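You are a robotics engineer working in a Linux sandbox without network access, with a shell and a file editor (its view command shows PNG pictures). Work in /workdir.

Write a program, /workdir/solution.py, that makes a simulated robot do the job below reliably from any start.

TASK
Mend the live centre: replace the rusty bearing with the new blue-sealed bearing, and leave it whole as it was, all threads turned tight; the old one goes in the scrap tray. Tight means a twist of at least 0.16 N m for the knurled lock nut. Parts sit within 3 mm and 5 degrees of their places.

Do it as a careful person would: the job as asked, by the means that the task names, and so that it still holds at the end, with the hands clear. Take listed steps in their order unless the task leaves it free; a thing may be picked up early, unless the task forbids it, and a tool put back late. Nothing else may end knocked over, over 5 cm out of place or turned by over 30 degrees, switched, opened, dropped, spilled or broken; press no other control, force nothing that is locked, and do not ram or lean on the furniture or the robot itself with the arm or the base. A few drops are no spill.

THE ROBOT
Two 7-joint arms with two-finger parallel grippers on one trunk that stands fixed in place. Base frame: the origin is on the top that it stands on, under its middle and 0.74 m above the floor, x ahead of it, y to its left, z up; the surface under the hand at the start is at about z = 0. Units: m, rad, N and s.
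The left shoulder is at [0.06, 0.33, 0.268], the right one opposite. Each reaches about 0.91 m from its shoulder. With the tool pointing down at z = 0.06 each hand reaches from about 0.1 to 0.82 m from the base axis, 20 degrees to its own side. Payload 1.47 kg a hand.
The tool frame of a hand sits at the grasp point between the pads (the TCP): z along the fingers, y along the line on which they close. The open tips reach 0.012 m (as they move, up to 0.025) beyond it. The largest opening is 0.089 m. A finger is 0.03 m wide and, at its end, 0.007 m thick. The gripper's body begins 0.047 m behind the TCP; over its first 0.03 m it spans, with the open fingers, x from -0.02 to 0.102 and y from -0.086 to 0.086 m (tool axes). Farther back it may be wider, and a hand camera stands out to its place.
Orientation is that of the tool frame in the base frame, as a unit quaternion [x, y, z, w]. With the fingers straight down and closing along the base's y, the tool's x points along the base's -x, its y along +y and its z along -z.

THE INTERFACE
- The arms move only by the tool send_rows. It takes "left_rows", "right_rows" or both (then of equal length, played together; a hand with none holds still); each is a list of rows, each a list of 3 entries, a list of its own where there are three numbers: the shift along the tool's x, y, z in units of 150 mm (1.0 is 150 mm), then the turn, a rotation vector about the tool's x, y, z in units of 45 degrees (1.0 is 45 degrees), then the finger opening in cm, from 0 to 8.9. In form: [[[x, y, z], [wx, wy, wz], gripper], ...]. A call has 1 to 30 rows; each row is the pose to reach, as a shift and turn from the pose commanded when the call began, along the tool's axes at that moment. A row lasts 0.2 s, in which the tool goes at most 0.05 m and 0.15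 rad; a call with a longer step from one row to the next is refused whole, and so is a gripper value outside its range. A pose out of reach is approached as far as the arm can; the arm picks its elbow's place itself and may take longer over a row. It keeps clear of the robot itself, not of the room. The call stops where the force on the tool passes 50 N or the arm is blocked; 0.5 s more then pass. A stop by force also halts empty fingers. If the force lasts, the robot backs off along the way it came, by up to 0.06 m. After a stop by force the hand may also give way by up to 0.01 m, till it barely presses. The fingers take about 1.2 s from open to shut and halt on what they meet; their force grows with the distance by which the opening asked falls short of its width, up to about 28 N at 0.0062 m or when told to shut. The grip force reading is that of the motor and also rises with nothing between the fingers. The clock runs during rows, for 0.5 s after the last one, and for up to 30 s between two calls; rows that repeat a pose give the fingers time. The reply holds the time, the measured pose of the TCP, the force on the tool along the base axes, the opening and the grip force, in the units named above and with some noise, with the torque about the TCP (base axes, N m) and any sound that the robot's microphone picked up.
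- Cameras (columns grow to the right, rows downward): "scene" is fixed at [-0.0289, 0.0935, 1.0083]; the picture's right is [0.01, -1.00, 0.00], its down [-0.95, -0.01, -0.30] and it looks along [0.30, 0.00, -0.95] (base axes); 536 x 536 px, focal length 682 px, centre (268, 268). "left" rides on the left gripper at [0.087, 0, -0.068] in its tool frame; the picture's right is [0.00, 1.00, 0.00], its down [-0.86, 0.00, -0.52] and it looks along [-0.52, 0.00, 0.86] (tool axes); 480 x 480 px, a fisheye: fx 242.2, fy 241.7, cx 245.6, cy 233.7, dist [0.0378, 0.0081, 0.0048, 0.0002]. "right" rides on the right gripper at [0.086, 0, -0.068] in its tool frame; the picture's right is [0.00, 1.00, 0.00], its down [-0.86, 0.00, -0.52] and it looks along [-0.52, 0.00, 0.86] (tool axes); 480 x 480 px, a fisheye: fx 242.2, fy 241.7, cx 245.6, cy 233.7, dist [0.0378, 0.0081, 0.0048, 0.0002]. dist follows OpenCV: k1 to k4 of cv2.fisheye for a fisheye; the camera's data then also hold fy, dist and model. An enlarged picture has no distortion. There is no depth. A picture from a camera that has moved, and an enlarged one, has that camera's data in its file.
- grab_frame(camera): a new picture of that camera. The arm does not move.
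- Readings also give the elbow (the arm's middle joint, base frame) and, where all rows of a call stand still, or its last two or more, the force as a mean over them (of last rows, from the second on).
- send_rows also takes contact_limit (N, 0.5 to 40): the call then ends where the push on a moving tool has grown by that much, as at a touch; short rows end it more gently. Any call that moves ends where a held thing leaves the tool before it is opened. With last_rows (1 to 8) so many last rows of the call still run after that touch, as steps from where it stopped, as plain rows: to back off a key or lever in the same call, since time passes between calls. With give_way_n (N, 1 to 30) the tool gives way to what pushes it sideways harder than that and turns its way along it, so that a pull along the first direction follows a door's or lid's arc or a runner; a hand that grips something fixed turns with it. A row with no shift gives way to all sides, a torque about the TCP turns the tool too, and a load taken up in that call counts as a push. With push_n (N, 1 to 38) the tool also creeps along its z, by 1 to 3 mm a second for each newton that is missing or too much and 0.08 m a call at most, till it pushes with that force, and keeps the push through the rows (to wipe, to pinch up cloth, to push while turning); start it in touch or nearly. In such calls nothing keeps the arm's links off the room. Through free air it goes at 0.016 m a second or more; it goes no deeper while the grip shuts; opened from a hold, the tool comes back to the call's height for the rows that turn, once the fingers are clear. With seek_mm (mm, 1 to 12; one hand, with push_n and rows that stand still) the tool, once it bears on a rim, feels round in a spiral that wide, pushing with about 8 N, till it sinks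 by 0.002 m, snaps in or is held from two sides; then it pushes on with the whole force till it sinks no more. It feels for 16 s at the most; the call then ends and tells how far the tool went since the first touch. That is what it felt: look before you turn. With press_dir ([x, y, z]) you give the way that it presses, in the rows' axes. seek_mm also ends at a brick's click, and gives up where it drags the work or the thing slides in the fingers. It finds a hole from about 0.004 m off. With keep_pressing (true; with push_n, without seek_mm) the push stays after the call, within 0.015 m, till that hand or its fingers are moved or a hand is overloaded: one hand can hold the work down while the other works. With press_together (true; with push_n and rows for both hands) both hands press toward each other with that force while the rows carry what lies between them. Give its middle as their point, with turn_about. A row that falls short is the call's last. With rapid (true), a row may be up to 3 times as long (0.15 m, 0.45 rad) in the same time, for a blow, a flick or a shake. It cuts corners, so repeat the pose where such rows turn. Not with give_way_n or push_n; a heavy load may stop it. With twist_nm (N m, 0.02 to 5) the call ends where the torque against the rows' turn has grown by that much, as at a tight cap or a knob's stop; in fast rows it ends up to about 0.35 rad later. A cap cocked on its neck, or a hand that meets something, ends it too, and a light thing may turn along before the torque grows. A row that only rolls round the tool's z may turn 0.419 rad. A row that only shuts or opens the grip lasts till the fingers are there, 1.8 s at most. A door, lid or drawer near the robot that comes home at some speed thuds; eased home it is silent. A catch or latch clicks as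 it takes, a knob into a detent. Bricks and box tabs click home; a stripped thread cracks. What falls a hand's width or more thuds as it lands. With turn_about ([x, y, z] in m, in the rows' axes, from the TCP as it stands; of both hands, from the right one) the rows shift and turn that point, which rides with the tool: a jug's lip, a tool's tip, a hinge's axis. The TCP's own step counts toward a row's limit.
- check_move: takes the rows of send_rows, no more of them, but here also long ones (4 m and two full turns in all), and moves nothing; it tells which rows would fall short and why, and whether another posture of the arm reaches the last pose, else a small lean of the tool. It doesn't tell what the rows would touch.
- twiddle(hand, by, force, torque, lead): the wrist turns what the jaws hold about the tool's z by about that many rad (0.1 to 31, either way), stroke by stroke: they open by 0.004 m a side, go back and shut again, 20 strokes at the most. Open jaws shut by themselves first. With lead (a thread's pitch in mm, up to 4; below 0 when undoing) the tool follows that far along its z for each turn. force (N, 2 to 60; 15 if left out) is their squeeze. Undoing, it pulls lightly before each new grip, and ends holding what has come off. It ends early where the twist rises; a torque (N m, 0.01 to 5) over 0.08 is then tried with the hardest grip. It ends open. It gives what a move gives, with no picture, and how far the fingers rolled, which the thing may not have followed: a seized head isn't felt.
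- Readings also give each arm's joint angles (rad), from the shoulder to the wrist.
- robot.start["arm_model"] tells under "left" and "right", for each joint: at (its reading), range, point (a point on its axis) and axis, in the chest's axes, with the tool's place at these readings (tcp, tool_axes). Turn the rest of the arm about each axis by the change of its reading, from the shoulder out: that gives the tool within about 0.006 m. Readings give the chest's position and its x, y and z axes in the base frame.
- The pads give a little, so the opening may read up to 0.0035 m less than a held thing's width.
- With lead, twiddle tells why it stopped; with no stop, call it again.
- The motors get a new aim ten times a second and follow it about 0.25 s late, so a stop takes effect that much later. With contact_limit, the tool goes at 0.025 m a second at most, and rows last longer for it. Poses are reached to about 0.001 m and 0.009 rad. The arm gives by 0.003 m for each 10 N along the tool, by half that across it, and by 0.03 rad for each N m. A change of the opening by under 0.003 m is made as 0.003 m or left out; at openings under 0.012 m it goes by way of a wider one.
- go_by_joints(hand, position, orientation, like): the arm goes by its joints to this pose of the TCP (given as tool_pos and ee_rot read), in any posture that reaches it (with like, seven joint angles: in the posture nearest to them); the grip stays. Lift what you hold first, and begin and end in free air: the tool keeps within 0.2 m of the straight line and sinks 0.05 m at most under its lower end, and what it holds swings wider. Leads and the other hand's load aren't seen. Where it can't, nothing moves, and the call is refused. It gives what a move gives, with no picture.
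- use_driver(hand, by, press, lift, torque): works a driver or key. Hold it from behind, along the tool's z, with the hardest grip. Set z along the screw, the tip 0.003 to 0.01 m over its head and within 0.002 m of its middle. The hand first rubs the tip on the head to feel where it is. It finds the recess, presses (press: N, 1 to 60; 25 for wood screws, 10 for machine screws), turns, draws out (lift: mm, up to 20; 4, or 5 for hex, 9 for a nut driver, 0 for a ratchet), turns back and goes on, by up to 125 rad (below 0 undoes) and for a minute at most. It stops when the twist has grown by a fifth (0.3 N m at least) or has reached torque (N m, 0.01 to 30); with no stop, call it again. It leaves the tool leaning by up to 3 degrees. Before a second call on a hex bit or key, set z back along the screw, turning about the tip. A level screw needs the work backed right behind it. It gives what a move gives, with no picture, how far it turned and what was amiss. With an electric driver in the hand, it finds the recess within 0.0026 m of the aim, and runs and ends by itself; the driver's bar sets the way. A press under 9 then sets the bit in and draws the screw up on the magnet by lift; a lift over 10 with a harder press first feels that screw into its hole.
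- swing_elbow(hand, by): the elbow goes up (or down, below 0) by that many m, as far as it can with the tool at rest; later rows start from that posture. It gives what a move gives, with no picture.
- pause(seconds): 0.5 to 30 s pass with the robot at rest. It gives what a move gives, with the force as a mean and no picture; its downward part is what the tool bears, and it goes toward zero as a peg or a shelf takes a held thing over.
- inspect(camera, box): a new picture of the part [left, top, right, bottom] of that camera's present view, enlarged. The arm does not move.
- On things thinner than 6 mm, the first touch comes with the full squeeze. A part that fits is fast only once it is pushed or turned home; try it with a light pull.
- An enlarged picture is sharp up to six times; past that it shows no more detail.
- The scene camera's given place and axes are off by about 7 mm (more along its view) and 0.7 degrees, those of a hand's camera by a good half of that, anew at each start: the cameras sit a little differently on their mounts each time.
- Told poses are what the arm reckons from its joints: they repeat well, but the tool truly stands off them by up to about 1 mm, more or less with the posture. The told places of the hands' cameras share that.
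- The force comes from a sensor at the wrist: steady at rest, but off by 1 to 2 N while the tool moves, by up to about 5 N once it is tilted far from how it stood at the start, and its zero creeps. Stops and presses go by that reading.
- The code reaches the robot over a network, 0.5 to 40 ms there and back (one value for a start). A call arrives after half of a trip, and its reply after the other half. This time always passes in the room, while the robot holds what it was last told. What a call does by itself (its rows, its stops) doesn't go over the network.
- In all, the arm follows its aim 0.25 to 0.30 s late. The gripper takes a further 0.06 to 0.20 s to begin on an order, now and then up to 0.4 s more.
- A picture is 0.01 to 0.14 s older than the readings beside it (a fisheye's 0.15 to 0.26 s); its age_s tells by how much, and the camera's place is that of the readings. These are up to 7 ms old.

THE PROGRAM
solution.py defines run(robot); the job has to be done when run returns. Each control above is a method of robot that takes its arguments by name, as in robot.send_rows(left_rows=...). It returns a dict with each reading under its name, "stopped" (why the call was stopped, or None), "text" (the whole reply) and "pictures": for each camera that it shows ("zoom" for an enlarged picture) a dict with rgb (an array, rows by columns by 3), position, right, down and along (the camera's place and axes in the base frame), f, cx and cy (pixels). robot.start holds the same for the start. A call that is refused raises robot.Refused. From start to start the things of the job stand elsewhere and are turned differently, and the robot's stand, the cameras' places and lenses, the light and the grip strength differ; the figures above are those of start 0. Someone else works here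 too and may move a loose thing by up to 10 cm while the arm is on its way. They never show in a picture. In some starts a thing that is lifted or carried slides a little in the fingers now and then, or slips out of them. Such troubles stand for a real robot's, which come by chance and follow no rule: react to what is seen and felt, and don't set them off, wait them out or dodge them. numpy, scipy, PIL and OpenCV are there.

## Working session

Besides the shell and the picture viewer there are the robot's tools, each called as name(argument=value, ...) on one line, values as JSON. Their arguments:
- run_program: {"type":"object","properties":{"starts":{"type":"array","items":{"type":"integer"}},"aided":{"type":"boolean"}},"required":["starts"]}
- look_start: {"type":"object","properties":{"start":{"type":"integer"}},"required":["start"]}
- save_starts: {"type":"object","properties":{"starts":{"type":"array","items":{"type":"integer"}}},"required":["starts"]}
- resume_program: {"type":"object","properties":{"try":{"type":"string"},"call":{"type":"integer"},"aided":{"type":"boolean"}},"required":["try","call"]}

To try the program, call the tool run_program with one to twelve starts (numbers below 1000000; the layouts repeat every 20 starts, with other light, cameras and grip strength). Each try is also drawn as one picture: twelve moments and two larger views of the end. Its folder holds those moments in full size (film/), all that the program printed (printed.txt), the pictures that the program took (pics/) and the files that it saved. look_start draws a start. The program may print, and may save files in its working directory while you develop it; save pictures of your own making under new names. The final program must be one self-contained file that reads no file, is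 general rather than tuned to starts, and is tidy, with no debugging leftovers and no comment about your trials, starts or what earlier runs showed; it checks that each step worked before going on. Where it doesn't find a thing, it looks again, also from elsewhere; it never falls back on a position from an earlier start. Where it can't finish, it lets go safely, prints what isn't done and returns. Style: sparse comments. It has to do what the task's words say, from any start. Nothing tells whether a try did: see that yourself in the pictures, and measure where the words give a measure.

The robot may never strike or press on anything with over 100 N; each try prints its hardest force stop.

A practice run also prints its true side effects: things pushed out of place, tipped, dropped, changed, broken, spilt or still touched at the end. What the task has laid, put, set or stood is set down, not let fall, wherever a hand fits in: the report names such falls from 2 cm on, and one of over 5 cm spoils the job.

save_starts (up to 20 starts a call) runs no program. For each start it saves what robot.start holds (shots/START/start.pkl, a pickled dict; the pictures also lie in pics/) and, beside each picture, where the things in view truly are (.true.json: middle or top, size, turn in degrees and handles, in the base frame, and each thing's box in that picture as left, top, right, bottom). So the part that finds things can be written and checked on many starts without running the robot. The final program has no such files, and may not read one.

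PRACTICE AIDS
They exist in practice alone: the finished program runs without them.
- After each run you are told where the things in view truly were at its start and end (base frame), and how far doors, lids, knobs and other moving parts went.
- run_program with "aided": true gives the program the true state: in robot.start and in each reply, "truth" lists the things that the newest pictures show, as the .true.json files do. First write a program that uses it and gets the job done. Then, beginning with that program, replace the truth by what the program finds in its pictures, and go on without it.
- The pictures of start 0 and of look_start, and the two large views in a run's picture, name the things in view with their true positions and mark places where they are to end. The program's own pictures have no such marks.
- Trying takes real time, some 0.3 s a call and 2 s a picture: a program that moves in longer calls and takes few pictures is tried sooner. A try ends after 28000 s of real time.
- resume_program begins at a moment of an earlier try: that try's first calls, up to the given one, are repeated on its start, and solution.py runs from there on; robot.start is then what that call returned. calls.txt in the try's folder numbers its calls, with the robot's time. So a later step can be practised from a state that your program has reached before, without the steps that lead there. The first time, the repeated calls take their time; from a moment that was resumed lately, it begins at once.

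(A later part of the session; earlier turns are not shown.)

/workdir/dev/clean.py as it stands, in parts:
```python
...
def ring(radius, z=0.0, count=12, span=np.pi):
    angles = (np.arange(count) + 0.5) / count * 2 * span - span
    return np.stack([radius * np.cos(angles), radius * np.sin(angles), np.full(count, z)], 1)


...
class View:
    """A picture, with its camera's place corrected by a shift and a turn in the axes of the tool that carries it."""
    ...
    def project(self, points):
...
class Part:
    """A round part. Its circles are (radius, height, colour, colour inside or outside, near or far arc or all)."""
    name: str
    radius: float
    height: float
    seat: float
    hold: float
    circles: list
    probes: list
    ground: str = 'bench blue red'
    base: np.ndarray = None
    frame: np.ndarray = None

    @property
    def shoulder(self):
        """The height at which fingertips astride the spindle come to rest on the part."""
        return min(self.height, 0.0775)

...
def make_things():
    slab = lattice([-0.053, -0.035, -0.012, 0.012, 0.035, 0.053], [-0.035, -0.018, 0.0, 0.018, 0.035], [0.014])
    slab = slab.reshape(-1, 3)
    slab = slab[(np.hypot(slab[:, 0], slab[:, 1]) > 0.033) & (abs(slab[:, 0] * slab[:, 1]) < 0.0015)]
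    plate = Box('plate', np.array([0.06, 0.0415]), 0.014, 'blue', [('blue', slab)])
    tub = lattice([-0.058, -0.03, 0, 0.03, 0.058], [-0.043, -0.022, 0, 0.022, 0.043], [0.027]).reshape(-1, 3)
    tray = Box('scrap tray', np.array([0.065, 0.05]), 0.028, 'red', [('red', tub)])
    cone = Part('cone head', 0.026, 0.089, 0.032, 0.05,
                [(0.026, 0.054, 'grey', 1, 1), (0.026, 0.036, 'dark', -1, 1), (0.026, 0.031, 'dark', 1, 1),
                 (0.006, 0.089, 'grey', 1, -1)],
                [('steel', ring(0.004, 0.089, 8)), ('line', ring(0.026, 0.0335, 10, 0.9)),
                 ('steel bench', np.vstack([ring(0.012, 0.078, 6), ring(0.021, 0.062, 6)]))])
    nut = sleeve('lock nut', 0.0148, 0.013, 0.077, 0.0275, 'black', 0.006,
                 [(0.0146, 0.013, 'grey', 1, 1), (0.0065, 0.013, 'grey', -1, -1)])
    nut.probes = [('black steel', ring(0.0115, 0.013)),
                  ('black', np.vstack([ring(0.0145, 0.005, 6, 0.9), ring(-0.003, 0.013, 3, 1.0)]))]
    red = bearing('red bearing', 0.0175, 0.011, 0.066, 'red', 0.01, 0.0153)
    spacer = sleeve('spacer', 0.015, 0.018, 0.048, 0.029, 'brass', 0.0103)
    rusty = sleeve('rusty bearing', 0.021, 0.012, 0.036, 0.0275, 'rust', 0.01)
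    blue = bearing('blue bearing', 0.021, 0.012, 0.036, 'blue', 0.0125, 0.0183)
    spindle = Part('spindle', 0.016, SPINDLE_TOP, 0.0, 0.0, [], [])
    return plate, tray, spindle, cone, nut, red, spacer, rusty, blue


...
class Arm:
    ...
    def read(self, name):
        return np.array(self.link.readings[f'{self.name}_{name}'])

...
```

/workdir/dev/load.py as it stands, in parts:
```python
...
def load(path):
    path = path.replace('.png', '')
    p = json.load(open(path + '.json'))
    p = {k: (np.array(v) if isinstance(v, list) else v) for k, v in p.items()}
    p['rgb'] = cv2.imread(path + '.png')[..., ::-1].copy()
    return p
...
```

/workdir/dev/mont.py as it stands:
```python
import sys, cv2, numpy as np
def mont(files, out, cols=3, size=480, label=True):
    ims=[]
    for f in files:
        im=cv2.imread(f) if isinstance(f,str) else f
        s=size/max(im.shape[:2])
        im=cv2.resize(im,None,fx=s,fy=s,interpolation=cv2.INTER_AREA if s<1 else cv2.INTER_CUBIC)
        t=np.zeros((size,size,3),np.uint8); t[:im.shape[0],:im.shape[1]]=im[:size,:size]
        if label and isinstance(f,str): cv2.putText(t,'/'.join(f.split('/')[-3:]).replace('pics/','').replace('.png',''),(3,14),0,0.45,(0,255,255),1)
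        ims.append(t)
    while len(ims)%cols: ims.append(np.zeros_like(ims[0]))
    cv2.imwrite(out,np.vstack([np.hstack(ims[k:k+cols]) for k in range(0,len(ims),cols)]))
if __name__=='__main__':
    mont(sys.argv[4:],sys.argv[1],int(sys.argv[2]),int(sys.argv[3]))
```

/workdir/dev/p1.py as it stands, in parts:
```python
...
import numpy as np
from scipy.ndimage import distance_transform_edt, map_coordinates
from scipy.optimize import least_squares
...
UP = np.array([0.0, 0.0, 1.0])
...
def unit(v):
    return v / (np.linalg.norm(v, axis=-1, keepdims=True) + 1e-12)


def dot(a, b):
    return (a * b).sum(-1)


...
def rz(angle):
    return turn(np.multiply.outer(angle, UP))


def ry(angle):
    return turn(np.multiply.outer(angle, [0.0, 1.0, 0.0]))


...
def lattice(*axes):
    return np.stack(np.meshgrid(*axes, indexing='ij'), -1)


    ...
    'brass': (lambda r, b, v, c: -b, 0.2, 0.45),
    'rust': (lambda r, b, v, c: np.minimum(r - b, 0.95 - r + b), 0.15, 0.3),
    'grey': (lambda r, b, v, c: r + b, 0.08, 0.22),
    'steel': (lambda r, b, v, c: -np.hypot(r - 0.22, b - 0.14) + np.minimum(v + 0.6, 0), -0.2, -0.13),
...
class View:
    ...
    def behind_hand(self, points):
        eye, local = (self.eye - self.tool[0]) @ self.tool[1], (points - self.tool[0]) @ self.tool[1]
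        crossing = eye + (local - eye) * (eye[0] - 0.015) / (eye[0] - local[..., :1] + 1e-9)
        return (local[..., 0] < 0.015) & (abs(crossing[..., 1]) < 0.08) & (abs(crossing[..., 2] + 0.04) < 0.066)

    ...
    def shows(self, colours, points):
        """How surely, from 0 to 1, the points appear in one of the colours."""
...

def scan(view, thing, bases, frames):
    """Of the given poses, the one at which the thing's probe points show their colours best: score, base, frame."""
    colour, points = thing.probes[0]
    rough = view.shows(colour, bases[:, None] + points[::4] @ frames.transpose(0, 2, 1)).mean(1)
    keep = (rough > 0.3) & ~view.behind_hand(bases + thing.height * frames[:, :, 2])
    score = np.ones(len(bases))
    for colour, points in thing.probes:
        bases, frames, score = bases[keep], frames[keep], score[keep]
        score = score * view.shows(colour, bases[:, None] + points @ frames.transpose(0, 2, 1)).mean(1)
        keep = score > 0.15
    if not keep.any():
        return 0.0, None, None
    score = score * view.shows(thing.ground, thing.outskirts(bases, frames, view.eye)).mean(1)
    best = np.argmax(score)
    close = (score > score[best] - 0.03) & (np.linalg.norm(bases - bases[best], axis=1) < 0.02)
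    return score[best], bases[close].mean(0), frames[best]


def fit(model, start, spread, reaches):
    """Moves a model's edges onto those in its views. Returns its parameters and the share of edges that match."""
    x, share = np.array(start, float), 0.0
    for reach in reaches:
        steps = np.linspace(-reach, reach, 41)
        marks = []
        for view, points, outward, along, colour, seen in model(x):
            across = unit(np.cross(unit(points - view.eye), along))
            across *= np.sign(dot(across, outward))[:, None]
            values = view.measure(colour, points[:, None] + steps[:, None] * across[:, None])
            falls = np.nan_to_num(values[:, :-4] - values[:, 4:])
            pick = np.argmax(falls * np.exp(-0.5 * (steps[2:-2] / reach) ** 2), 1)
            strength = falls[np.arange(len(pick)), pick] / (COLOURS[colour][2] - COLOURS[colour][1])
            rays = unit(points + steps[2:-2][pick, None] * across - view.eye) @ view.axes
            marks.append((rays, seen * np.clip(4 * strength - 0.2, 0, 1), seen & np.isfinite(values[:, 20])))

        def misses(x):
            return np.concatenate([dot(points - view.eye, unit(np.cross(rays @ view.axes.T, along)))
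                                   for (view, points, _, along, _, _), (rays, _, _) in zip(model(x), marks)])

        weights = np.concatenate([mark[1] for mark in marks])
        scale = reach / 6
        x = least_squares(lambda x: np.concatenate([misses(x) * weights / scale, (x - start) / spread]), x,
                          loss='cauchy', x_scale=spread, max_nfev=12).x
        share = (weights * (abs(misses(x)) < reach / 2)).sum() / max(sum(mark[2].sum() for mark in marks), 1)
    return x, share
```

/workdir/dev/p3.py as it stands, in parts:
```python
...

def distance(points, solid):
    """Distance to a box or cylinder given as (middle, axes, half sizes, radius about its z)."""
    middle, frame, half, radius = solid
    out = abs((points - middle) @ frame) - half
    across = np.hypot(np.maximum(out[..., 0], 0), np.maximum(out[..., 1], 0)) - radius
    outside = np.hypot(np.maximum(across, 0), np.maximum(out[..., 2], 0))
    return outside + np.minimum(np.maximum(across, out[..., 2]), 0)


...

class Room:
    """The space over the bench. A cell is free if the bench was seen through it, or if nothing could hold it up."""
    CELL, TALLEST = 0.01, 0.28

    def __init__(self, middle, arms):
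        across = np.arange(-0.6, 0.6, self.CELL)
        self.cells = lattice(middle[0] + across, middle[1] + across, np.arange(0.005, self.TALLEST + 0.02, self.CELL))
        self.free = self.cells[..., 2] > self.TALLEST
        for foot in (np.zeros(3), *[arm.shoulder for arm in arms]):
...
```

```bash
cd /workdir; cut -c1-260 runs/016_start8/printed.txt | head -60
```

```text
PLATE [ 0.211 -0.09   0.   ] [[-0.001 -1.     0.   ]
 [ 1.    -0.001  0.   ]
 [ 0.     0.     1.   ]] [ 0.209  -0.3903  0.    ] [array([0.1635, 0.0474, 0.    ]), array([0.2513, 0.2181, 0.    ]), array([0.1785, 0.1582, 0.    ]), array([0.0588, 0.1088, 0.    ]), array([0.2838, 0.0857, 0.    ])]
>> pick_up blue bearing t=266 #164
   hover right [0.1635 0.0474 0.1395] strain 0.00 q [ 1.22  -0.129  0.082  2.454  0.016  0.82   0.112]
   spot blue bearing True est [0.1635 0.0487 0.    ] true [0.163, 0.048, 0.006] tilt 0 z [0.0, 0.012] @273 err [0.5 0.7 0. ]
   pinpoint blue bearing 0.5 est [0.1634 0.0481 0.    ] true [0.163, 0.048, 0.006] tilt 0 z [0.0, 0.012] @273 err [0.4 0.1 0. ]
   hover right [0.1772 0.0619 0.142 ] strain 0.00 q [ 1.023  1.011  0.075  1.115  0.349  2.309 -2.768]
   PEEK  blue bearing true-expected (tool axes, mm) [-0.   0.1  0. ] tilt 78 z [0.107, 0.167] @286
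      #180 291.2 send21 p=[0.1773, 0.0624, 0.0767] yaw=-135 tilt=77.2 F=[-0.3, -0.6, -0.7] Tz=-0.030 w=0.0416 {'contact_limit': 6} stopped in row 19 (right hand): the force on the tool change
DROP blue bearing lie {'name': 'blue-sealed bearing', 'centre': [0.14, 0.031, 0.006], 'size': [0.042, 0.042, 0.012], 'yaw': 18.0, 'tilt': 0, 'foot_top_z': [0.0, 0.012], 'clock': 295.9}
>> pick_up spacer t=296 #184
   hover right [0.2513 0.2181 0.141 ] strain 0.00 q [ 1.204  0.452  0.037  1.693 -0.017  0.995 -0.319]
   spot spacer True est [0.2513 0.2169 0.    ] true [0.25, 0.218, 0.009] tilt 0 z [0.0, 0.018] @301 err [ 1.3 -1.1 -0. ]
   pinpoint spacer 0.9870909725327089 est [0.2507 0.2175 0.    ] true [0.25, 0.218, 0.009] tilt 0 z [0.0, 0.018] @301 err [ 0.7 -0.5 -0. ]
      REFUSED go_by_joints it found no way there; nothing moved
   hover right [0.2369 0.2037 0.142 ] strain 0.00 q [ 1.415  0.284  0.058  2.384 -2.318  1.016  2.78 ]
   PEEK  spacer true-expected (tool axes, mm) [-0.9 -0.1 -1. ] tilt 77 z [0.116, 0.158] @316
DROP spacer lie {'name': 'brass spacer', 'centre': [0.201, 0.165, 0.015], 'size': [0.03, 0.03, 0.018], 'yaw': -109.0, 'tilt': 30, 'foot_top_z': [-0.003, 0.033], 'clock': 326.4}
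>> pick_up red bearing t=326 #204
   hover right [0.1785 0.1582 0.1395] strain 0.00 q [ 1.244  0.215  0.093  2.04  -0.028  0.892  0.963]
   spot red bearing True est [0.176  0.1582 0.    ] true [0.177, 0.158, 0.006] tilt 0 z [0.0, 0.011] @331 err [-1.   0.2 -0.5]
   pinpoint red bearing 0.7549589474995931 est [0.1772 0.1573 0.    ] true [0.177, 0.158, 0.006] tilt 0 z [0.0, 0.011] @331 err [ 0.2 -0.7 -0.5]
   hover right [ 0.2574 -0.0678  0.1565] strain 0.00 q [ 0.908 -0.387  0.012  2.641  0.014  0.89   0.124]
   PEEK  red bearing true-expected (tool axes, mm) [-0.7 -0.7 -0.3] tilt 0 z [0.129, 0.14] @341
DROP red bearing lean {'name': 'red-sealed bearing', 'centre': [0.26, -0.068, 0.015], 'size': [0.035, 0.035, 0.011], 'yaw': -53.0, 'tilt': 38, 'foot_top_z': [-0.005, 0.034], 'clock': 350.6}
>> pick_up lock nut t=351 #223
   hover right [0.0588 0.1088 0.1395] strain 0.00 q [ 1.433  0.017  0.14   2.293 -0.003  0.829  0.789]
   spot lock nut True est [0.0588 0.1088 0.    ] true [0.059, 0.109, 0.007] tilt 0 z [0.0, 0.013] @354 err [-0.2 -0.2 -0.5]
   pinpoint lock nut 0.716614261750252 est [0.0596 0.1088 0.    ] true [0.059, 0.109, 0.007] tilt 0 z [0.0, 0.013] @354 err [ 0.6 -0.2 -0.5]
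      REFUSED go_by_joints it found no way there; nothing moved
      REFUSED go_by_joints it found no way there; nothing moved
      REFUSED go_by_joints it found no way there; nothing moved
      REFUSED go_by_joints it found no way there; nothing moved
      REFUSED go_by_joints it found no way there; nothing moved
      REFUSED go_by_joints it found no way there; nothing moved
      REFUSED go_by_joints it found no way there; nothing moved
      REFUSED go_by_joints it found no way there; nothing moved
      REFUSED go_by_joints it found no way there; nothing moved
      REFUSED go_by_joints it found no way there; nothing moved
      REFUSED go_by_joints it found no way there; nothing moved
FAIL the hand cannot get there
>> pick_up cone head t=367 #236
      SOUND heard: thud
   hover right [0.2838 0.0857 0.162 ] strain 0.00 q [ 1.038  0.086  0.04   2.14  -0.005  0.918  0.688]
   PEEK  lock nut true-expected (tool axes, mm) [-205.4 -133.9  133.6] tilt 180 z [0.0, 0.013] @370
   spot cone head True est [0.2838 0.0857 0.    ] true [0.283, 0.086, 0.044] tilt 0 z [0.0, 0.089] @370 err [ 0.8 -0.3  0.5]
   pinpoint cone head 0.8549290248325893 est [0.2845 0.0858 0.    ] true [0.283, 0.086, 0.044] tilt 0 z [0.0, 0.089] @370 err [ 1.5 -0.2  0.5]
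FAIL the lock nut has slipped out
      REFUSED go_by_joints it found no way there; nothing moved
      REFUSED go_by_joints it found no way there; nothing moved
END {'name': 'blue-sealed bearing', 'centre': [0.14, 0.031, 0.006], 'size': [0.042, 0.042, 0.012], 'yaw': 18.0, 'tilt': 0, 'foot_top_z': [0.0, 0.012], 'clock': 458.6}
END {'name': 'brass spacer', 'centre': [0.189, 0.165, 0.009], 'size': [0.03, 0.03, 0.018], 'yaw': -114.0, 'tilt': 0, 'foot_top_z': [0.0, 0.018], 'clock': 458.6}
END {'name': 'red-sealed bearing', 'centre': [0.26, -0.068, 0.015], 'size': [0.035, 0.035, 0.011], 'yaw': -53.0, 'tilt': 38, 'foot_top_z': [-0.005, 0.034], 'clock': 458.6}
END {'name': 'knurled lock nut', 'centre': [0.043, 0.13, 0.007], 'size': [0.03, 0.03, 0.013], 'yaw': 6.0, 'tilt': 180, 'foot_top_z': [0.0, 0.013], 'clock': 458.6}
END {'name': 'cone head', 'centre': [0.284, 0.09, 0.044], 'size': [0.052, 0.052, 0.089], 'yaw': -64.0, 'tilt': 0, 'foot_top_z': [0.0, 0.089], 'clock': 458.6}
```

```bash
cd /workdir; cp dev/p1.py dev/p1_v1.py; cp dev/p2.py dev/p2_v1.py; cp dev/p3.py dev/p3_v1.py; cp dev/p4.py dev/p4_v1.py; cat > /tmp/m.py <<'EOF'
import pickle, glob, sys, numpy as np
sys.path.insert(0,'/workdir/dev')
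from mont import mont
ims=[]
for f in sorted(glob.glob('/workdir/runs/016_start8/close_*.pkl')):
    d=pickle.load(open(f,'rb')); ims.append(d['zoom']['rgb'][...,::-1].copy())
for f in sorted(glob.glob('/workdir/runs/014_start8/shot_*.pkl')):
    d=pickle.load(open(f,'rb'))
    if 'zoom' in d['pictures']: ims.append(d['pictures']['zoom']['rgb'][...,::-1].copy())
mont(ims,'/workdir/pics/fallen.png',7,230)
print(len(ims))
EOF
python3 /tmp/m.py
```

```text
25
```

View /workdir/pics/fallen.png

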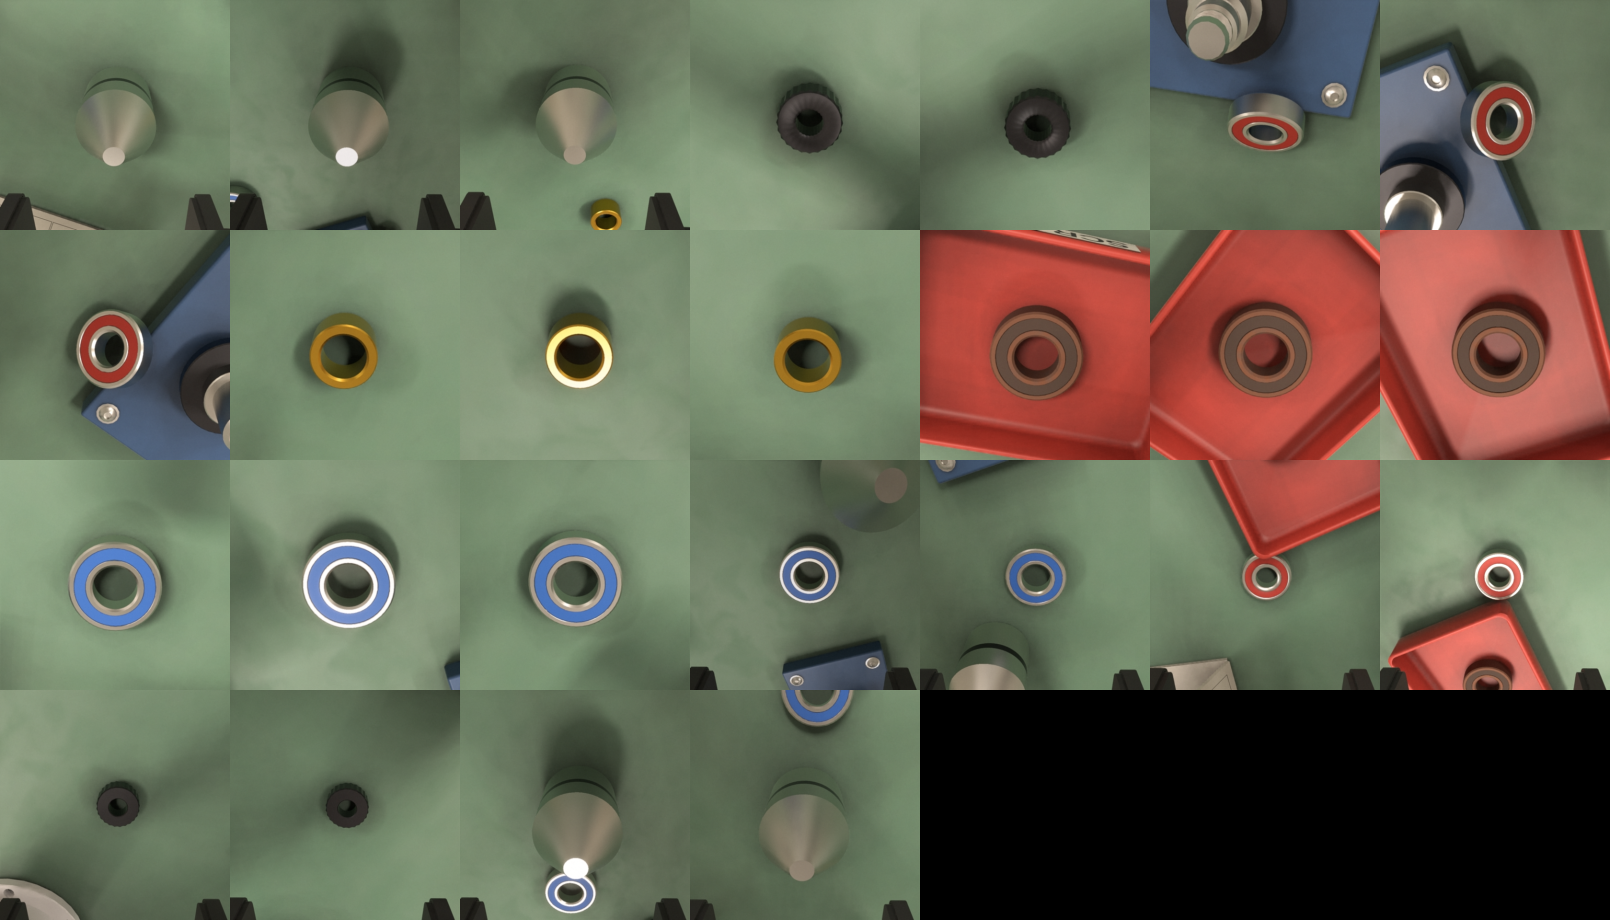

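```bash
cd /workdir; cat > /tmp/c.py <<'EOF'
import pickle, glob, sys, numpy as np
sys.path.insert(0,'/workdir/dev')
exec(open('/workdir/dev/clean.py').read())
np.set_printoptions(precision=2, suppress=True, linewidth=200)
def vals(v,pts):
    c,r=np.moveaxis(v.project(pts)-0.5,-1,0)
    a=np.array([map_coordinates(t,[r,c],order=1) for t in v.tint[:3]])
    return np.percentile(a,[15,50,85],axis=1).T.round(2).tolist()
for k in range(3):
    d=pickle.load(open(f'/workdir/runs/016_start8/close_7_{k}.pkl','rb'))
    w=View(d['wide'],d['pose'],d['mount']); v=View(d['zoom'],d['pose'],d['mount'],w.bench)
    c=np.array(d['truth']['centre'])
    for name,rad,z in (('inner',0.011,0.006),('seal',0.0155,0.006),('outer',0.02,0.006),('tray',0.03,-0.006)):
        print(k,name,vals(v,c+ring(rad,z,40)))
for k in range(3):
    d=pickle.load(open(f'/workdir/runs/016_start8/close_6_{k}.pkl','rb'))
    w=View(d['wide'],d['pose'],d['mount']); v=View(d['zoom'],d['pose'],d['mount'],w.bench)
    c=np.array(d['truth']['centre'])
    print(k,'spacer',vals(v,c+ring(0.0125,0.009,40)),vals(v,c+ring(0.0125,-0.008,40)))
EOF
python3 /tmp/c.py; ls runs/012_start7/pics | tail -40 | tr '\n' ' '; grep -n "scrap\|tray" runs/012_start7/printed.txt | cut -c1-150
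```

```text
0 inner [[0.5, 0.52, 0.54], [-0.07, -0.05, -0.03], [-0.73, -0.54, -0.42]]
0 seal [[0.35, 0.36, 0.36], [0.04, 0.05, 0.05], [-0.65, -0.61, -0.6]]
0 outer [[0.52, 0.53, 0.54], [-0.07, -0.06, -0.05], [-0.72, -0.48, -0.41]]
0 tray [[0.99, 1.01, 1.02], [0.04, 0.04, 0.05], [-0.75, -0.66, -0.62]]
1 inner [[0.5, 0.53, 0.59], [-0.06, -0.04, 0.01], [-0.67, -0.4, -0.32]]
1 seal [[0.35, 0.36, 0.36], [0.05, 0.05, 0.06], [-0.54, -0.52, -0.5]]
1 outer [[0.53, 0.54, 0.76], [-0.06, -0.05, 0.02], [-0.51, -0.4, -0.35]]
1 tray [[0.93, 0.97, 1.0], [0.05, 0.06, 0.07], [-0.68, -0.53, -0.44]]
2 inner [[0.5, 0.52, 0.54], [-0.05, -0.03, 0.08], [-0.53, -0.31, -0.27]]
2 seal [[0.35, 0.36, 0.36], [0.05, 0.06, 0.07], [-0.51, -0.49, -0.47]]
2 outer [[0.52, 0.54, 0.63], [-0.05, -0.04, 0.08], [-0.37, -0.31, -0.23]]
2 tray [[0.67, 0.69, 0.71], [0.11, 0.11, 0.12], [-0.2, -0.14, -0.12]]
0 spacer [[0.46, 0.46, 0.47], [-0.91, -0.89, -0.87], [-0.01, 0.01, 0.05]] [[0.15, 0.18, 0.46], [-0.87, -0.52, -0.34], [-0.57, -0.21, -0.01]]
1 spacer [[0.14, 0.15, 0.17], [-0.27, -0.05, 0.12], [0.71, 0.74, 0.74]] [[0.16, 0.2, 0.31], [-0.72, -0.5, -0.25], [-0.82, -0.6, 0.7]]
2 spacer [[0.45, 0.45, 0.46], [-0.9, -0.89, -0.87], [-0.03, -0.01, 0.03]] [[0.13, 0.18, 0.45], [-0.88, -0.46, -0.33], [-0.59, -0.3, -0.04]]
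188_zoom.json 188_zoom.png 196_left.json 196_left.png 197_zoom.json 197_zoom.png 208_left.json 208_left.png 222_left.json 222_left.png 223_zoom.json 223_zoom.png 234_left.json 234_left.png 248_left.json 248_left.png 249_zoom.json 249_zoom.png 263_left.json 263_left.png 264_zoom.json 264_zoom.png 267_left.json 267_left.png 268_zoom.json 268_zoom.png 279_left.json 279_left.png 292_left.json 292_left.png 293_zoom.json 293_zoom.png 304_left.json 304_left.png 369_left.json 369_left.png 370_zoom.json 370_zoom.png 384_left.json 384_left.png 2:   spot scrap tray True est [0.2033 0.2067 0.    ] true [0.21, 0.21, 0.014] tilt 0 z [0.0, 0.028] @0 err [-6.7 -3.3  0. ]
11:   spot scrap tray True est [0.214  0.2067 0.    ] true [0.21, 0.21, 0.014] tilt 0 z [0.0, 0.028] @14 err [ 4.  -3.3  0. ]
20:   spot scrap tray True est [0.215  0.2134 0.    ] true [0.21, 0.21, 0.014] tilt 0 z [0.0, 0.028] @28 err [5.  3.4 0. ]
144:>> scrap rusty bearing t=247 #142
150:   spot scrap tray True est [0.215  0.2054 0.    ] true [0.21, 0.21, 0.014] tilt 0 z [0.0, 0.028] @253 err [ 5.  -4.6  0. ]
151:   pinpoint scrap tray 0.78125 est [0.2095 0.2076 0.    ] true [0.21, 0.21, 0.014] tilt 0 z [0.0, 0.028] @253 err [-0.5 -2.4  0. ]
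157:   spot scrap tray True est [0.2148 0.2076 0.    ] true [0.21, 0.21, 0.014] tilt 0 z [0.0, 0.028] @262 err [ 4.8 -2.4  0. ]
158:   pinpoint scrap tray 0.859375 est [0.2096 0.2075 0.    ] true [0.21, 0.21, 0.014] tilt 0 z [0.0, 0.028] @262 err [-0.4 -2.5  0. ]
```

```bash
cd /workdir; python3 - <<'EOF'
import re
p=open('dev/p1.py').read()
a=p.index('def scan('); b=p.index('def fit(')
p=p[:a]+'''def scan(view, thing, bases, frames):
    """For each pose, how well the thing's probe points and the ground round it show their colours."""
    bases, frames = thing.facing(bases, frames, view.eye)
    score = 1.0 * ~view.behind_hand(bases + thing.height * frames[:, :, 2])
    for colour, points in thing.probes:
        keep = score > 0.15
        score[keep] *= view.shows(colour, bases[keep, None] + points @ frames[keep].transpose(0, 2, 1)).mean(1)
    keep = score > 0.15
    score[keep] *= view.shows(thing.ground, thing.outskirts(bases[keep], frames[keep], view)).mean(1)
    return score * keep


'''+p[b:]
p=p.replace("""    'rust': (lambda r, b, v, c: np.minimum(r - b, 0.95 - r + b), 0.15, 0.3),
""","""    'glare': (lambda r, b, v, c: v, 0.35, 0.5),
    'rust': (lambda r, b, v, c: -np.hypot(r - 0.44, b), -0.24, -0.15),
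""")
p=p.replace("from scipy.ndimage import distance_transform_edt, map_coordinates","from scipy.ndimage import distance_transform_edt, map_coordinates, maximum_filter")
open('dev/p1.py','w').write(p)
EOF
cat > dev/p2.py <<'EOF'


# ---------------------------------------------------------------- the things of the job

SPINDLE_TOP = 0.0885
PITCH = 0.00175
YAWS = rz(np.arange(16) * np.pi / 8)


def distance(points, solid):
    """Distance to a box or cylinder given as (middle, axes, half sizes, radius about its z)."""
    middle, frame, half, radius = solid
    out = abs((points - middle) @ frame) - half
    across = np.hypot(np.maximum(out[..., 0], 0), np.maximum(out[..., 1], 0)) - radius
    outside = np.hypot(np.maximum(across, 0), np.maximum(out[..., 2], 0))
    return outside + np.minimum(np.maximum(across, out[..., 2]), 0)


def rod(start, end, radius):
    start, end = np.array(start, float), np.array(end, float)
    frame = Rotation.align_vectors([unit(end - start)], [UP])[0].as_matrix()
    return (start + end) / 2, frame, np.array([0, 0, np.linalg.norm(end - start) / 2]), radius


@dataclass(eq=False)
class Box:
    """A slab, or a tray if its floor lies below its height."""
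    name: str
    half: np.ndarray
    height: float
    floor: float
    colour: str
    probes: list
    ground: str = 'bench'
    base: np.ndarray = None
    frame: np.ndarray = None

    @property
    def size(self):
        return np.linalg.norm(self.half)

    def solid(self):
        return self.base + self.height / 2 * UP, self.frame, np.array([*self.half, self.height / 2]), 0.0

    def gap(self, points):
        hollow = self.base + (self.floor + 1) * UP, self.frame, np.array([*self.half - 0.004, 1]), 0.0
        return np.maximum(distance(points, self.solid()), -distance(points, hollow))

    def covers(self, points):
        return (abs((points - self.base) @ self.frame)[..., :2] < self.half).all(-1)

    def attitudes(self, fallen):
        return np.zeros((18, 3)), rz(np.arange(18) * np.pi / 18)

    def facing(self, bases, frames, eye):
        return bases, frames

    def outskirts(self, bases, frames, view):
        rim = ring(1, count=20)
        rim = rim / abs(rim).max(1, keepdims=True) * [*self.half + 0.016, 0]
        points = bases[:, None] + rim @ frames.transpose(0, 2, 1)
        return points + self.height * UP * (dot(points - bases[:, None], view.eye - points) < 0)[..., None]

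    def edges(self, view, base, frame):
        side = np.repeat(frame @ rz(np.arange(4) * np.pi / 2), 16, 0)
        half = np.repeat([self.half, self.half[::-1]] * 2, 16, 0)
        outward, along = side[:, :, 0], side[:, :, 1]
        points = base + half[:, :1] * outward + half[:, 1:] * np.tile(np.linspace(-0.88, 0.88, 16), 4)[:, None] * along
        points += self.height * UP * (dot(view.eye - points, outward) < 0)[:, None]
        return [(view, points, outward, along, self.colour, np.ones(len(points), bool))]


@dataclass(eq=False)
class Part:
    """A round part. Its circles are (radius, height, colour, colour inside or outside, near or far arc or all)."""
    name: str
    radius: float
    height: float
    seat: float
    hold: float
    circles: list
    probes: list
    ground: str = 'bench blue red'
    base: np.ndarray = None
    frame: np.ndarray = None

    @property
    def size(self):
        return np.hypot(self.radius, self.height / 2)

    @property
    def reversible(self):
        return self.height < 2 * self.radius

    @property
    def shoulder(self):
        """The height at which fingertips astride the spindle come to rest on the part."""
        return min(self.height, 0.0775)

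    def solid(self):
        middle = self.base + self.height / 2 * self.frame[:, 2]
        return middle, self.frame, np.array([0, 0, self.height / 2]), self.radius

    def gap(self, points):
        return distance(points, self.solid())

    def attitudes(self, fallen):
        """Ways to stand, lean or lie over a spot: the places of the base and the axes."""
        frames = np.concatenate([YAWS[:1], *[YAWS @ ry(tilt) for tilt in (0.35, 0.65, np.pi / 2) if fallen]])
        axes = frames[:, :, 2]
        heights = self.radius * np.hypot(axes[:, :1], axes[:, 1:2]) + self.height / 2 * axes[:, 2:]
        return heights * UP - self.height / 2 * axes, frames

    def facing(self, bases, frames, eye):
        """The same poses with the part's x turned to the eye, and its top too if both ends are alike."""
        axes = frames[:, :, 2]
        flip = (dot(eye - bases, axes) < self.height / 2)[:, None] & self.reversible
        bases, axes = bases + self.height * flip * axes, np.where(flip, -axes, axes)
        sides = unit(np.cross(axes, eye - bases))
        return bases, np.stack([np.cross(sides, axes), sides, axes], -1)

    def outskirts(self, bases, frames, view):
        middles, axes = (bases + self.height / 2 * frames[:, :, 2])[:, None], frames[:, None, :, 2]
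        sight, sides = middles - view.eye, frames[:, None, :, 1]
        fan = ring(1, count=16)
        ways = fan[:, :1] * sides + fan[:, 1:2] * np.cross(unit(sight), sides)
        along = dot(ways, axes)[..., None]
        margin = 0.002 + 3 * np.linalg.norm(sight, axis=-1, keepdims=True) / view.picture['f']
        return middles + self.radius * unit(ways - along * axes) + self.height / 2 * np.sign(along) * axes + margin * ways

    def edges(self, view, base, frame):
        radial = ring(1, count=48) @ frame.T
        found = []
        for radius, height, colour, side, arc in self.circles:
            points = base + radius * radial + height * frame[:, 2]
            seen = arc * dot(radial, unit(view.eye - points)) > (0.08 if arc else -1)
            found.append((view, points, side * radial, np.cross(frame[:, 2], radial), colour, seen))
        return found


def bearing(name, radius, height, seat, colour, inner, outer):
    circles = [(outer, height - 0.0003, colour, 1, 0), (inner, height - 0.0003, colour, -1, 0)]
    probes = [(colour, ring((inner + outer) / 2, height)), ('not-' + colour, ring(inner - 0.003, height, 6)),
              ('not-' + colour, ring(radius, height))]
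    return Part(name, radius, height, seat, 0.0275, circles, probes)


def sleeve(name, radius, height, seat, hold, colour, bore, shine, more=()):
    circles = [(radius, height - 0.0005, colour, 1, -1), (radius, 0.0005, colour, 1, 1),
               (bore, height - 0.0005, colour, -1, 1), (bore, 0.0005, colour, -1, -1), *more]
    wall = max((radius + bore) / 2, radius - 0.003)
    probes = [(f'{colour} {shine}', ring(wall, height - 0.001)), (colour, ring(wall, 0.002, 8, 2.0))]
    return Part(name, radius, height, seat, hold, circles, probes)


def make_things():
    slab = lattice([-0.053, -0.035, -0.012, 0.012, 0.035, 0.053], [-0.035, -0.018, 0.0, 0.018, 0.035], [0.014])
    slab = slab.reshape(-1, 3)
    slab = slab[(np.hypot(slab[:, 0], slab[:, 1]) > 0.033) & (abs(slab[:, 0] * slab[:, 1]) < 0.0015)]
    plate = Box('plate', np.array([0.06, 0.0415]), 0.014, 0.014, 'blue', [('blue', slab)])
    tub = lattice([-0.058, -0.03, 0, 0.03, 0.058], [-0.043, -0.022, 0, 0.022, 0.043], [0.027]).reshape(-1, 3)
    tray = Box('scrap tray', np.array([0.065, 0.05]), 0.028, 0.004, 'red', [('red', tub)])
    cone = Part('cone head', 0.026, 0.089, 0.032, 0.05,
                [(0.026, 0.054, 'grey', 1, 1), (0.026, 0.036, 'dark', -1, 1), (0.026, 0.031, 'dark', 1, 1),
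                 (0.006, 0.089, 'grey', 1, -1)],
                [('steel', ring(0.004, 0.089, 8)), ('line', ring(0.026, 0.0335, 10, 0.9)),
                 ('steel bench', np.vstack([ring(0.012, 0.078, 6), ring(0.021, 0.062, 6)]))])
    nut = sleeve('lock nut', 0.0148, 0.013, 0.077, 0.0275, 'black', 0.006, 'steel',
                 [(0.0146, 0.013, 'grey', 1, 1), (0.0065, 0.013, 'grey', -1, -1)])
    nut.probes = [('black steel', ring(0.0115, 0.013)),
                  ('black', np.vstack([ring(0.0145, 0.005, 6, 0.9), ring(-0.003, 0.013, 3, 1.0)]))]
    red = bearing('red bearing', 0.0175, 0.011, 0.066, 'red', 0.01, 0.0153)
    spacer = sleeve('spacer', 0.015, 0.018, 0.048, 0.029, 'brass', 0.0103, 'glare')
    rusty = sleeve('rusty bearing', 0.021, 0.012, 0.036, 0.0275, 'rust', 0.01, '')
    blue = bearing('blue bearing', 0.021, 0.012, 0.036, 'blue', 0.0125, 0.0183)
    spindle = Part('spindle', 0.016, SPINDLE_TOP, 0.0, 0.0, [], [])
    return plate, tray, spindle, cone, nut, red, spacer, rusty, blue


def search(views, thing, others, middle, reach, step, fallen=False):
    """Scans round a place for a thing, which two of the views must bear out. Returns scores, bases and axes."""
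    across = np.arange(-reach, reach, step)
    spots = lattice(middle[0] + across, middle[1] + across, [0.0])
    clear = np.ones(spots.shape[:2], bool)
    for other in others:
        if isinstance(other, Box) and isinstance(thing, Part):
            spots[other.covers(spots), 2] = other.floor
    for other in others:
        if isinstance(other, type(thing)):
            clear &= other.gap(spots + 0.005 * UP) > 0.01
    tinted = [view.shows(thing.probes[0][0], spots + thing.height / 2 * UP) > 0.5 for view in views]
    spots = spots[clear & maximum_filter(np.any(tinted, 0), int(2 * thing.size / step))]
    shifts, frames = thing.attitudes(fallen)
    bases, frames = (spots[:, None] + shifts).reshape(-1, 3), np.tile(frames, (len(spots), 1, 1))
    return np.sort([scan(view, thing, bases, frames) for view in views], 0)[-2:].mean(0), bases, frames
EOF
python3 - <<'EOF'
p=open('/workdir/dev/p3.py').read()
a=p.index('def distance('); b=p.index('class Room:')
open('/workdir/dev/p3.py','w').write(p[:a]+p[b:])
EOF
cat > dev/t12.py <<'EOF'
import pickle, glob, sys, time, re, numpy as np
exec(open('/workdir/dev/p1.py').read()+open('/workdir/dev/p2.py').read())
np.set_printoptions(precision=3, suppress=True, linewidth=200)
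KEY={'cone head':'cone head','lock nut':'knurled lock nut','red bearing':'red-sealed bearing','spacer':'brass spacer','rusty bearing':'rusty bearing','blue bearing':'blue-sealed bearing'}
def tops(res, thing, n=3):
    score,bases,frames=res; out=[]
    score=score.copy(); mid=bases+thing.height/2*frames[:,:,2]
    for _ in range(n):
        if not len(score) or score.max()<=0.15: break
        k=score.argmax(); out.append((score[k],mid[k],frames[k][:,2])); score[np.linalg.norm(mid-mid[k],axis=1)<0.04]=0
    return out
for run in sys.argv[1:]:
    run='/workdir/runs/'+run
    shots=[pickle.load(open(f,'rb')) for f in sorted(glob.glob(run+'/shot_*.pkl'))]
    T={t['name']:t for s in shots for t in s['truth'] if 'centre' in t}
    wide=[s for s in shots if 'zoom' not in s['pictures'] and s['pose'][0][2]>0.24]
    views=[View(list(s['pictures'].values())[0],s['pose'],s['mount']) for s in wide]
    things=make_things()
    for t,(b,f) in zip(things,wide[0]['things']): t.base,t.frame=b,f
    for t in things[3:]:
        if KEY[t.name] in T: t.base=np.array(T[KEY[t.name]]['centre'])-t.height/2*UP
    print('==',run,len(views))
    for i,t in enumerate(things):
        if i<3: continue
        t0=time.time()
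        res=search(views,t,[o for o in things if o is not t],things[0].base,0.5,0.004,True)
        tr=T.get(KEY[t.name],{})
        print(t.name,tr.get('centre'),tr.get('tilt'),'n',len(res[0]),'%.1fs'%(time.time()-t0))
        for s,m,a in tops(res,t): print('     wide %.2f'%s,m,a, 'OK' if tr and np.linalg.norm(m-tr['centre'])<0.015 else '')
        zs=[pickle.load(open(f,'rb')) for f in sorted(glob.glob(run+'/close_%d_*.pkl'%i))]
        if len(zs)>1:
            zv=[View(d['zoom'],d['pose'],d['mount'],View(d['wide']).bench) for d in zs]
            t0=time.time()
            res=search(zv,t,[o for o in things if o is not t],zs[0]['truth']['centre'],0.025,0.0015,True)
            tilts=np.round(np.degrees(np.arccos(res[2][:,2,2])))
            for tl in np.unique(tilts):
                for s,m,a in tops([r[tilts==tl] for r in res],t,1): print('     close tilt %d %.2f'%(tl,s),m,a,'%.1fs'%(time.time()-t0))
EOF
python3 dev/t12.py 016_start8 014_start8 013_start8
```

```text
== /workdir/runs/016_start8 5Traceback (most recent call last):
  File "/workdir/dev/t12.py", line 26, in <module>
    res=search(views,t,[o for o in things if o is not t],things[0].base,0.5,0.004,True)
  File "<string>", line 345, in search
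ValueError: non-broadcastable output operand with shape (250,250) doesn't match the broadcast shape (250,250,250)
```

```bash
cd /workdir; sed -i 's/    spots = lattice(middle\[0\] + across, middle\[1\] + across, \[0.0\])$/    spots = lattice(middle[0] + across, middle[1] + across, [0.0])[:, :, 0]/' dev/p2.py; python3 dev/t12.py 016_start8 014_start8 013_start8
```

```text
== /workdir/runs/016_start8 5
cone head [0.284, 0.09, 0.044] 0 n 2798439 14.8s
     wide 0.86 [0.283 0.09  0.044] [0. 0. 1.] OK
     wide 0.50 [ 0.399 -0.11   0.026] [ 0.924 -0.383  0.   ] 
     wide 0.48 [0.047 0.278 0.026] [0.924 0.383 0.   ] 
     close tilt 0 0.96 [0.284 0.089 0.044] [0. 0. 1.] 0.1s
     close tilt 20 0.32 [0.287 0.094 0.051] [0.131 0.317 0.939] 0.1s
     close tilt 90 0.18 [0.295 0.1   0.026] [-0.383 -0.924  0.   ] 0.1s
lock nut [0.043, 0.13, 0.007] 180 n 2497628 20.9s
     wide 1.00 [0.043 0.13  0.006] [0. 0. 1.] OK
     wide 0.38 [-0.033  0.03   0.011] [0.317 0.131 0.939] 
     wide 0.35 [-0.077  0.01   0.014] [-0.559 -0.232  0.796] 
     close tilt 0 0.95 [0.044 0.131 0.006] [0. 0. 1.] 0.3s
     close tilt 20 0.96 [0.045 0.131 0.011] [ 0.242 -0.242  0.939] 0.3s
     close tilt 37 0.82 [0.044 0.132 0.014] [ 0.232 -0.559  0.796] 0.3s
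     close tilt 90 0.96 [0.045 0.131 0.015] [0.924 0.383 0.   ] 0.3s
red bearing [0.26, -0.068, 0.015] 38 n 250488 1.4s
     wide 0.85 [ 0.263 -0.07   0.015] [0.559 0.232 0.796] OK
     wide 0.25 [ 0.263 -0.342  0.018] [0.707 0.707 0.   ] 
     wide 0.25 [ 0.179 -0.458  0.015] [-0.    -0.605  0.796] 
     close tilt 0 0.59 [ 0.262 -0.064  0.005] [0. 0. 1.] 0.3s
     close tilt 20 0.94 [ 0.262 -0.067  0.011] [0.343 0.    0.939] 0.3s
     close tilt 37 0.99 [ 0.261 -0.067  0.015] [0.605 0.    0.796] 0.3s
     close tilt 90 0.41 [ 0.264 -0.067  0.018] [1. 0. 0.] 0.3s
spacer [0.189, 0.165, 0.009] 0 n 754502 5.4s
     wide 0.95 [0.191 0.166 0.009] [0. 0. 1.] OK
     close tilt 0 0.93 [0.191 0.166 0.009] [0. 0. 1.] 0.3s
     close tilt 20 0.88 [0.191 0.166 0.014] [-0.242 -0.242  0.939] 0.3s
     close tilt 37 0.80 [0.19  0.164 0.016] [-0.559  0.232  0.796] 0.3s
     close tilt 90 0.70 [0.19  0.164 0.015] [0.924 0.383 0.   ] 0.3s
rusty bearing [0.213, -0.392, 0.01] 0 n 1058596 6.8s
     wide 0.96 [ 0.215 -0.39   0.017] [-0.131 -0.317  0.939] OK
     wide 0.31 [ 0.219 -0.562  0.013] [0.131 0.317 0.939] 
     wide 0.18 [-0.137 -0.238  0.021] [0. 1. 0.] 
     close tilt 0 1.00 [ 0.212 -0.393  0.01 ] [0. 0. 1.] 0.3s
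     close tilt 20 0.99 [ 0.215 -0.393  0.017] [ 0.131 -0.317  0.939] 0.3s
     close tilt 37 0.78 [ 0.211 -0.392  0.021] [-0.605  0.     0.796] 0.3s
     close tilt 90 0.63 [ 0.217 -0.395  0.025] [-0.707  0.707  0.   ] 0.3s
blue bearing [0.14, 0.031, 0.006] 0 n 304143 2.6s
     wide 0.99 [0.143 0.03  0.013] [0.    0.343 0.939] OK
     wide 0.43 [ 0.243 -0.13   0.035] [-0.383  0.924  0.   ] 
     wide 0.41 [ 0.247 -0.038  0.035] [1. 0. 0.] 
     close tilt 0 1.00 [0.139 0.03  0.006] [0. 0. 1.] 0.3s
     close tilt 20 0.90 [0.141 0.03  0.013] [-0.131  0.317  0.939] 0.3s
     close tilt 37 0.79 [0.141 0.033 0.017] [-0.559 -0.232  0.796] 0.3s
     close tilt 90 0.38 [0.141 0.027 0.021] [-0.924  0.383  0.   ] 0.3s
== /workdir/runs/014_start8 5
cone head [0.266, 0.098, 0.044] 0 n 2849595 13.1s
     wide 0.97 [0.267 0.098 0.044] [0. 0. 1.] OK
     wide 0.50 [ 0.399 -0.11   0.026] [ 0.924 -0.383  0.   ] 
     wide 0.44 [0.051 0.274 0.026] [0.924 0.383 0.   ] 
lock nut [0.06, -0.169, 0.007] 0 n 2586367 19.9s
     wide 0.91 [ 0.059 -0.166  0.011] [-0.131  0.317  0.939] OK
     wide 0.46 [0.243 0.07  0.014] [0.232 0.559 0.796] 
     wide 0.39 [-0.037  0.026  0.015] [0.924 0.383 0.   ] 
red bearing [0.263, -0.309, 0.006] 180 n 221480 1.1s
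     wide 0.70 [ 0.263 -0.31   0.015] [0.232 0.559 0.796] OK
     wide 0.26 [ 0.235 -0.462  0.015] [-0.    -0.605  0.796] 
     wide 0.22 [ 0.167 -0.318  0.018] [-0.707  0.707  0.   ] 
spacer [0.136, 0.347, 0.015] 90 n 857745 5.0s
     wide 0.36 [0.139 0.346 0.015] [0.924 0.383 0.   ] OK
rusty bearing [0.213, -0.392, 0.01] 0 n 1016701 5.4s
     wide 0.96 [ 0.215 -0.39   0.017] [-0.242 -0.242  0.939] OK
     wide 0.25 [ 0.223 -0.542  0.017] [-0.    -0.605  0.796] 
     wide 0.18 [-0.137 -0.234  0.021] [0. 1. 0.] 
blue bearing [0.215, 0.043, 0.006] 0 n 255143 1.9s
     wide 1.00 [0.215 0.042 0.006] [0. 0. 1.] OK
     wide 0.44 [ 0.243 -0.042  0.027] [-0.242  0.242  0.939] 
     wide 0.41 [ 0.247 -0.13   0.035] [-0.707  0.707  0.   ] 
== /workdir/runs/013_start8 5
cone head [0.244, 0.022, 0.044] 0 n 2818970 13.1s
     wide 0.57 [0.247 0.022 0.044] [0. 0. 1.] OK
     wide 0.50 [ 0.399 -0.11   0.026] [ 0.924 -0.383  0.   ] 
     wide 0.40 [0.051 0.274 0.026] [0.924 0.383 0.   ] 
lock nut [0.21, -0.09, 0.094] 0 n 2617972 20.7s
     wide 0.42 [0.251 0.058 0.015] [0.383 0.924 0.   ] 
     wide 0.39 [-0.029  0.03   0.014] [0.232 0.559 0.796] 
     wide 0.38 [ 0.239 -0.022  0.015] [0. 1. 0.] 
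red bearing [0.224, 0.07, 0.006] 0 n 226968 1.2s
     wide 0.99 [0.227 0.07  0.005] [0. 0. 1.] OK
     wide 0.24 [ 0.167 -0.318  0.018] [-0.707  0.707  0.   ] 
     wide 0.23 [ 0.263 -0.446  0.015] [ 0.559 -0.232  0.796] 
spacer [0.209, -0.007, 0.009] 0 n 778463 4.6s
     wide 0.84 [ 0.211 -0.006  0.009] [0. 0. 1.] OK
rusty bearing [0.213, -0.392, 0.01] 0 n 1001854 5.3s
     wide 0.90 [ 0.219 -0.386  0.021] [-0.232 -0.559  0.796] OK
     wide 0.29 [ 0.223 -0.542  0.017] [-0.    -0.605  0.796] 
     wide 0.17 [-0.137 -0.238  0.021] [0. 1. 0.] 
blue bearing [0.165, 0.038, 0.006] 0 n 274204 1.9s
     wide 1.00 [0.167 0.038 0.006] [0. 0. 1.] OK
     wide 0.41 [ 0.247 -0.13   0.035] [-0.707  0.707  0.   ] 
     wide 0.36 [ 0.243 -0.042  0.027] [-0.242  0.242  0.939] 
```

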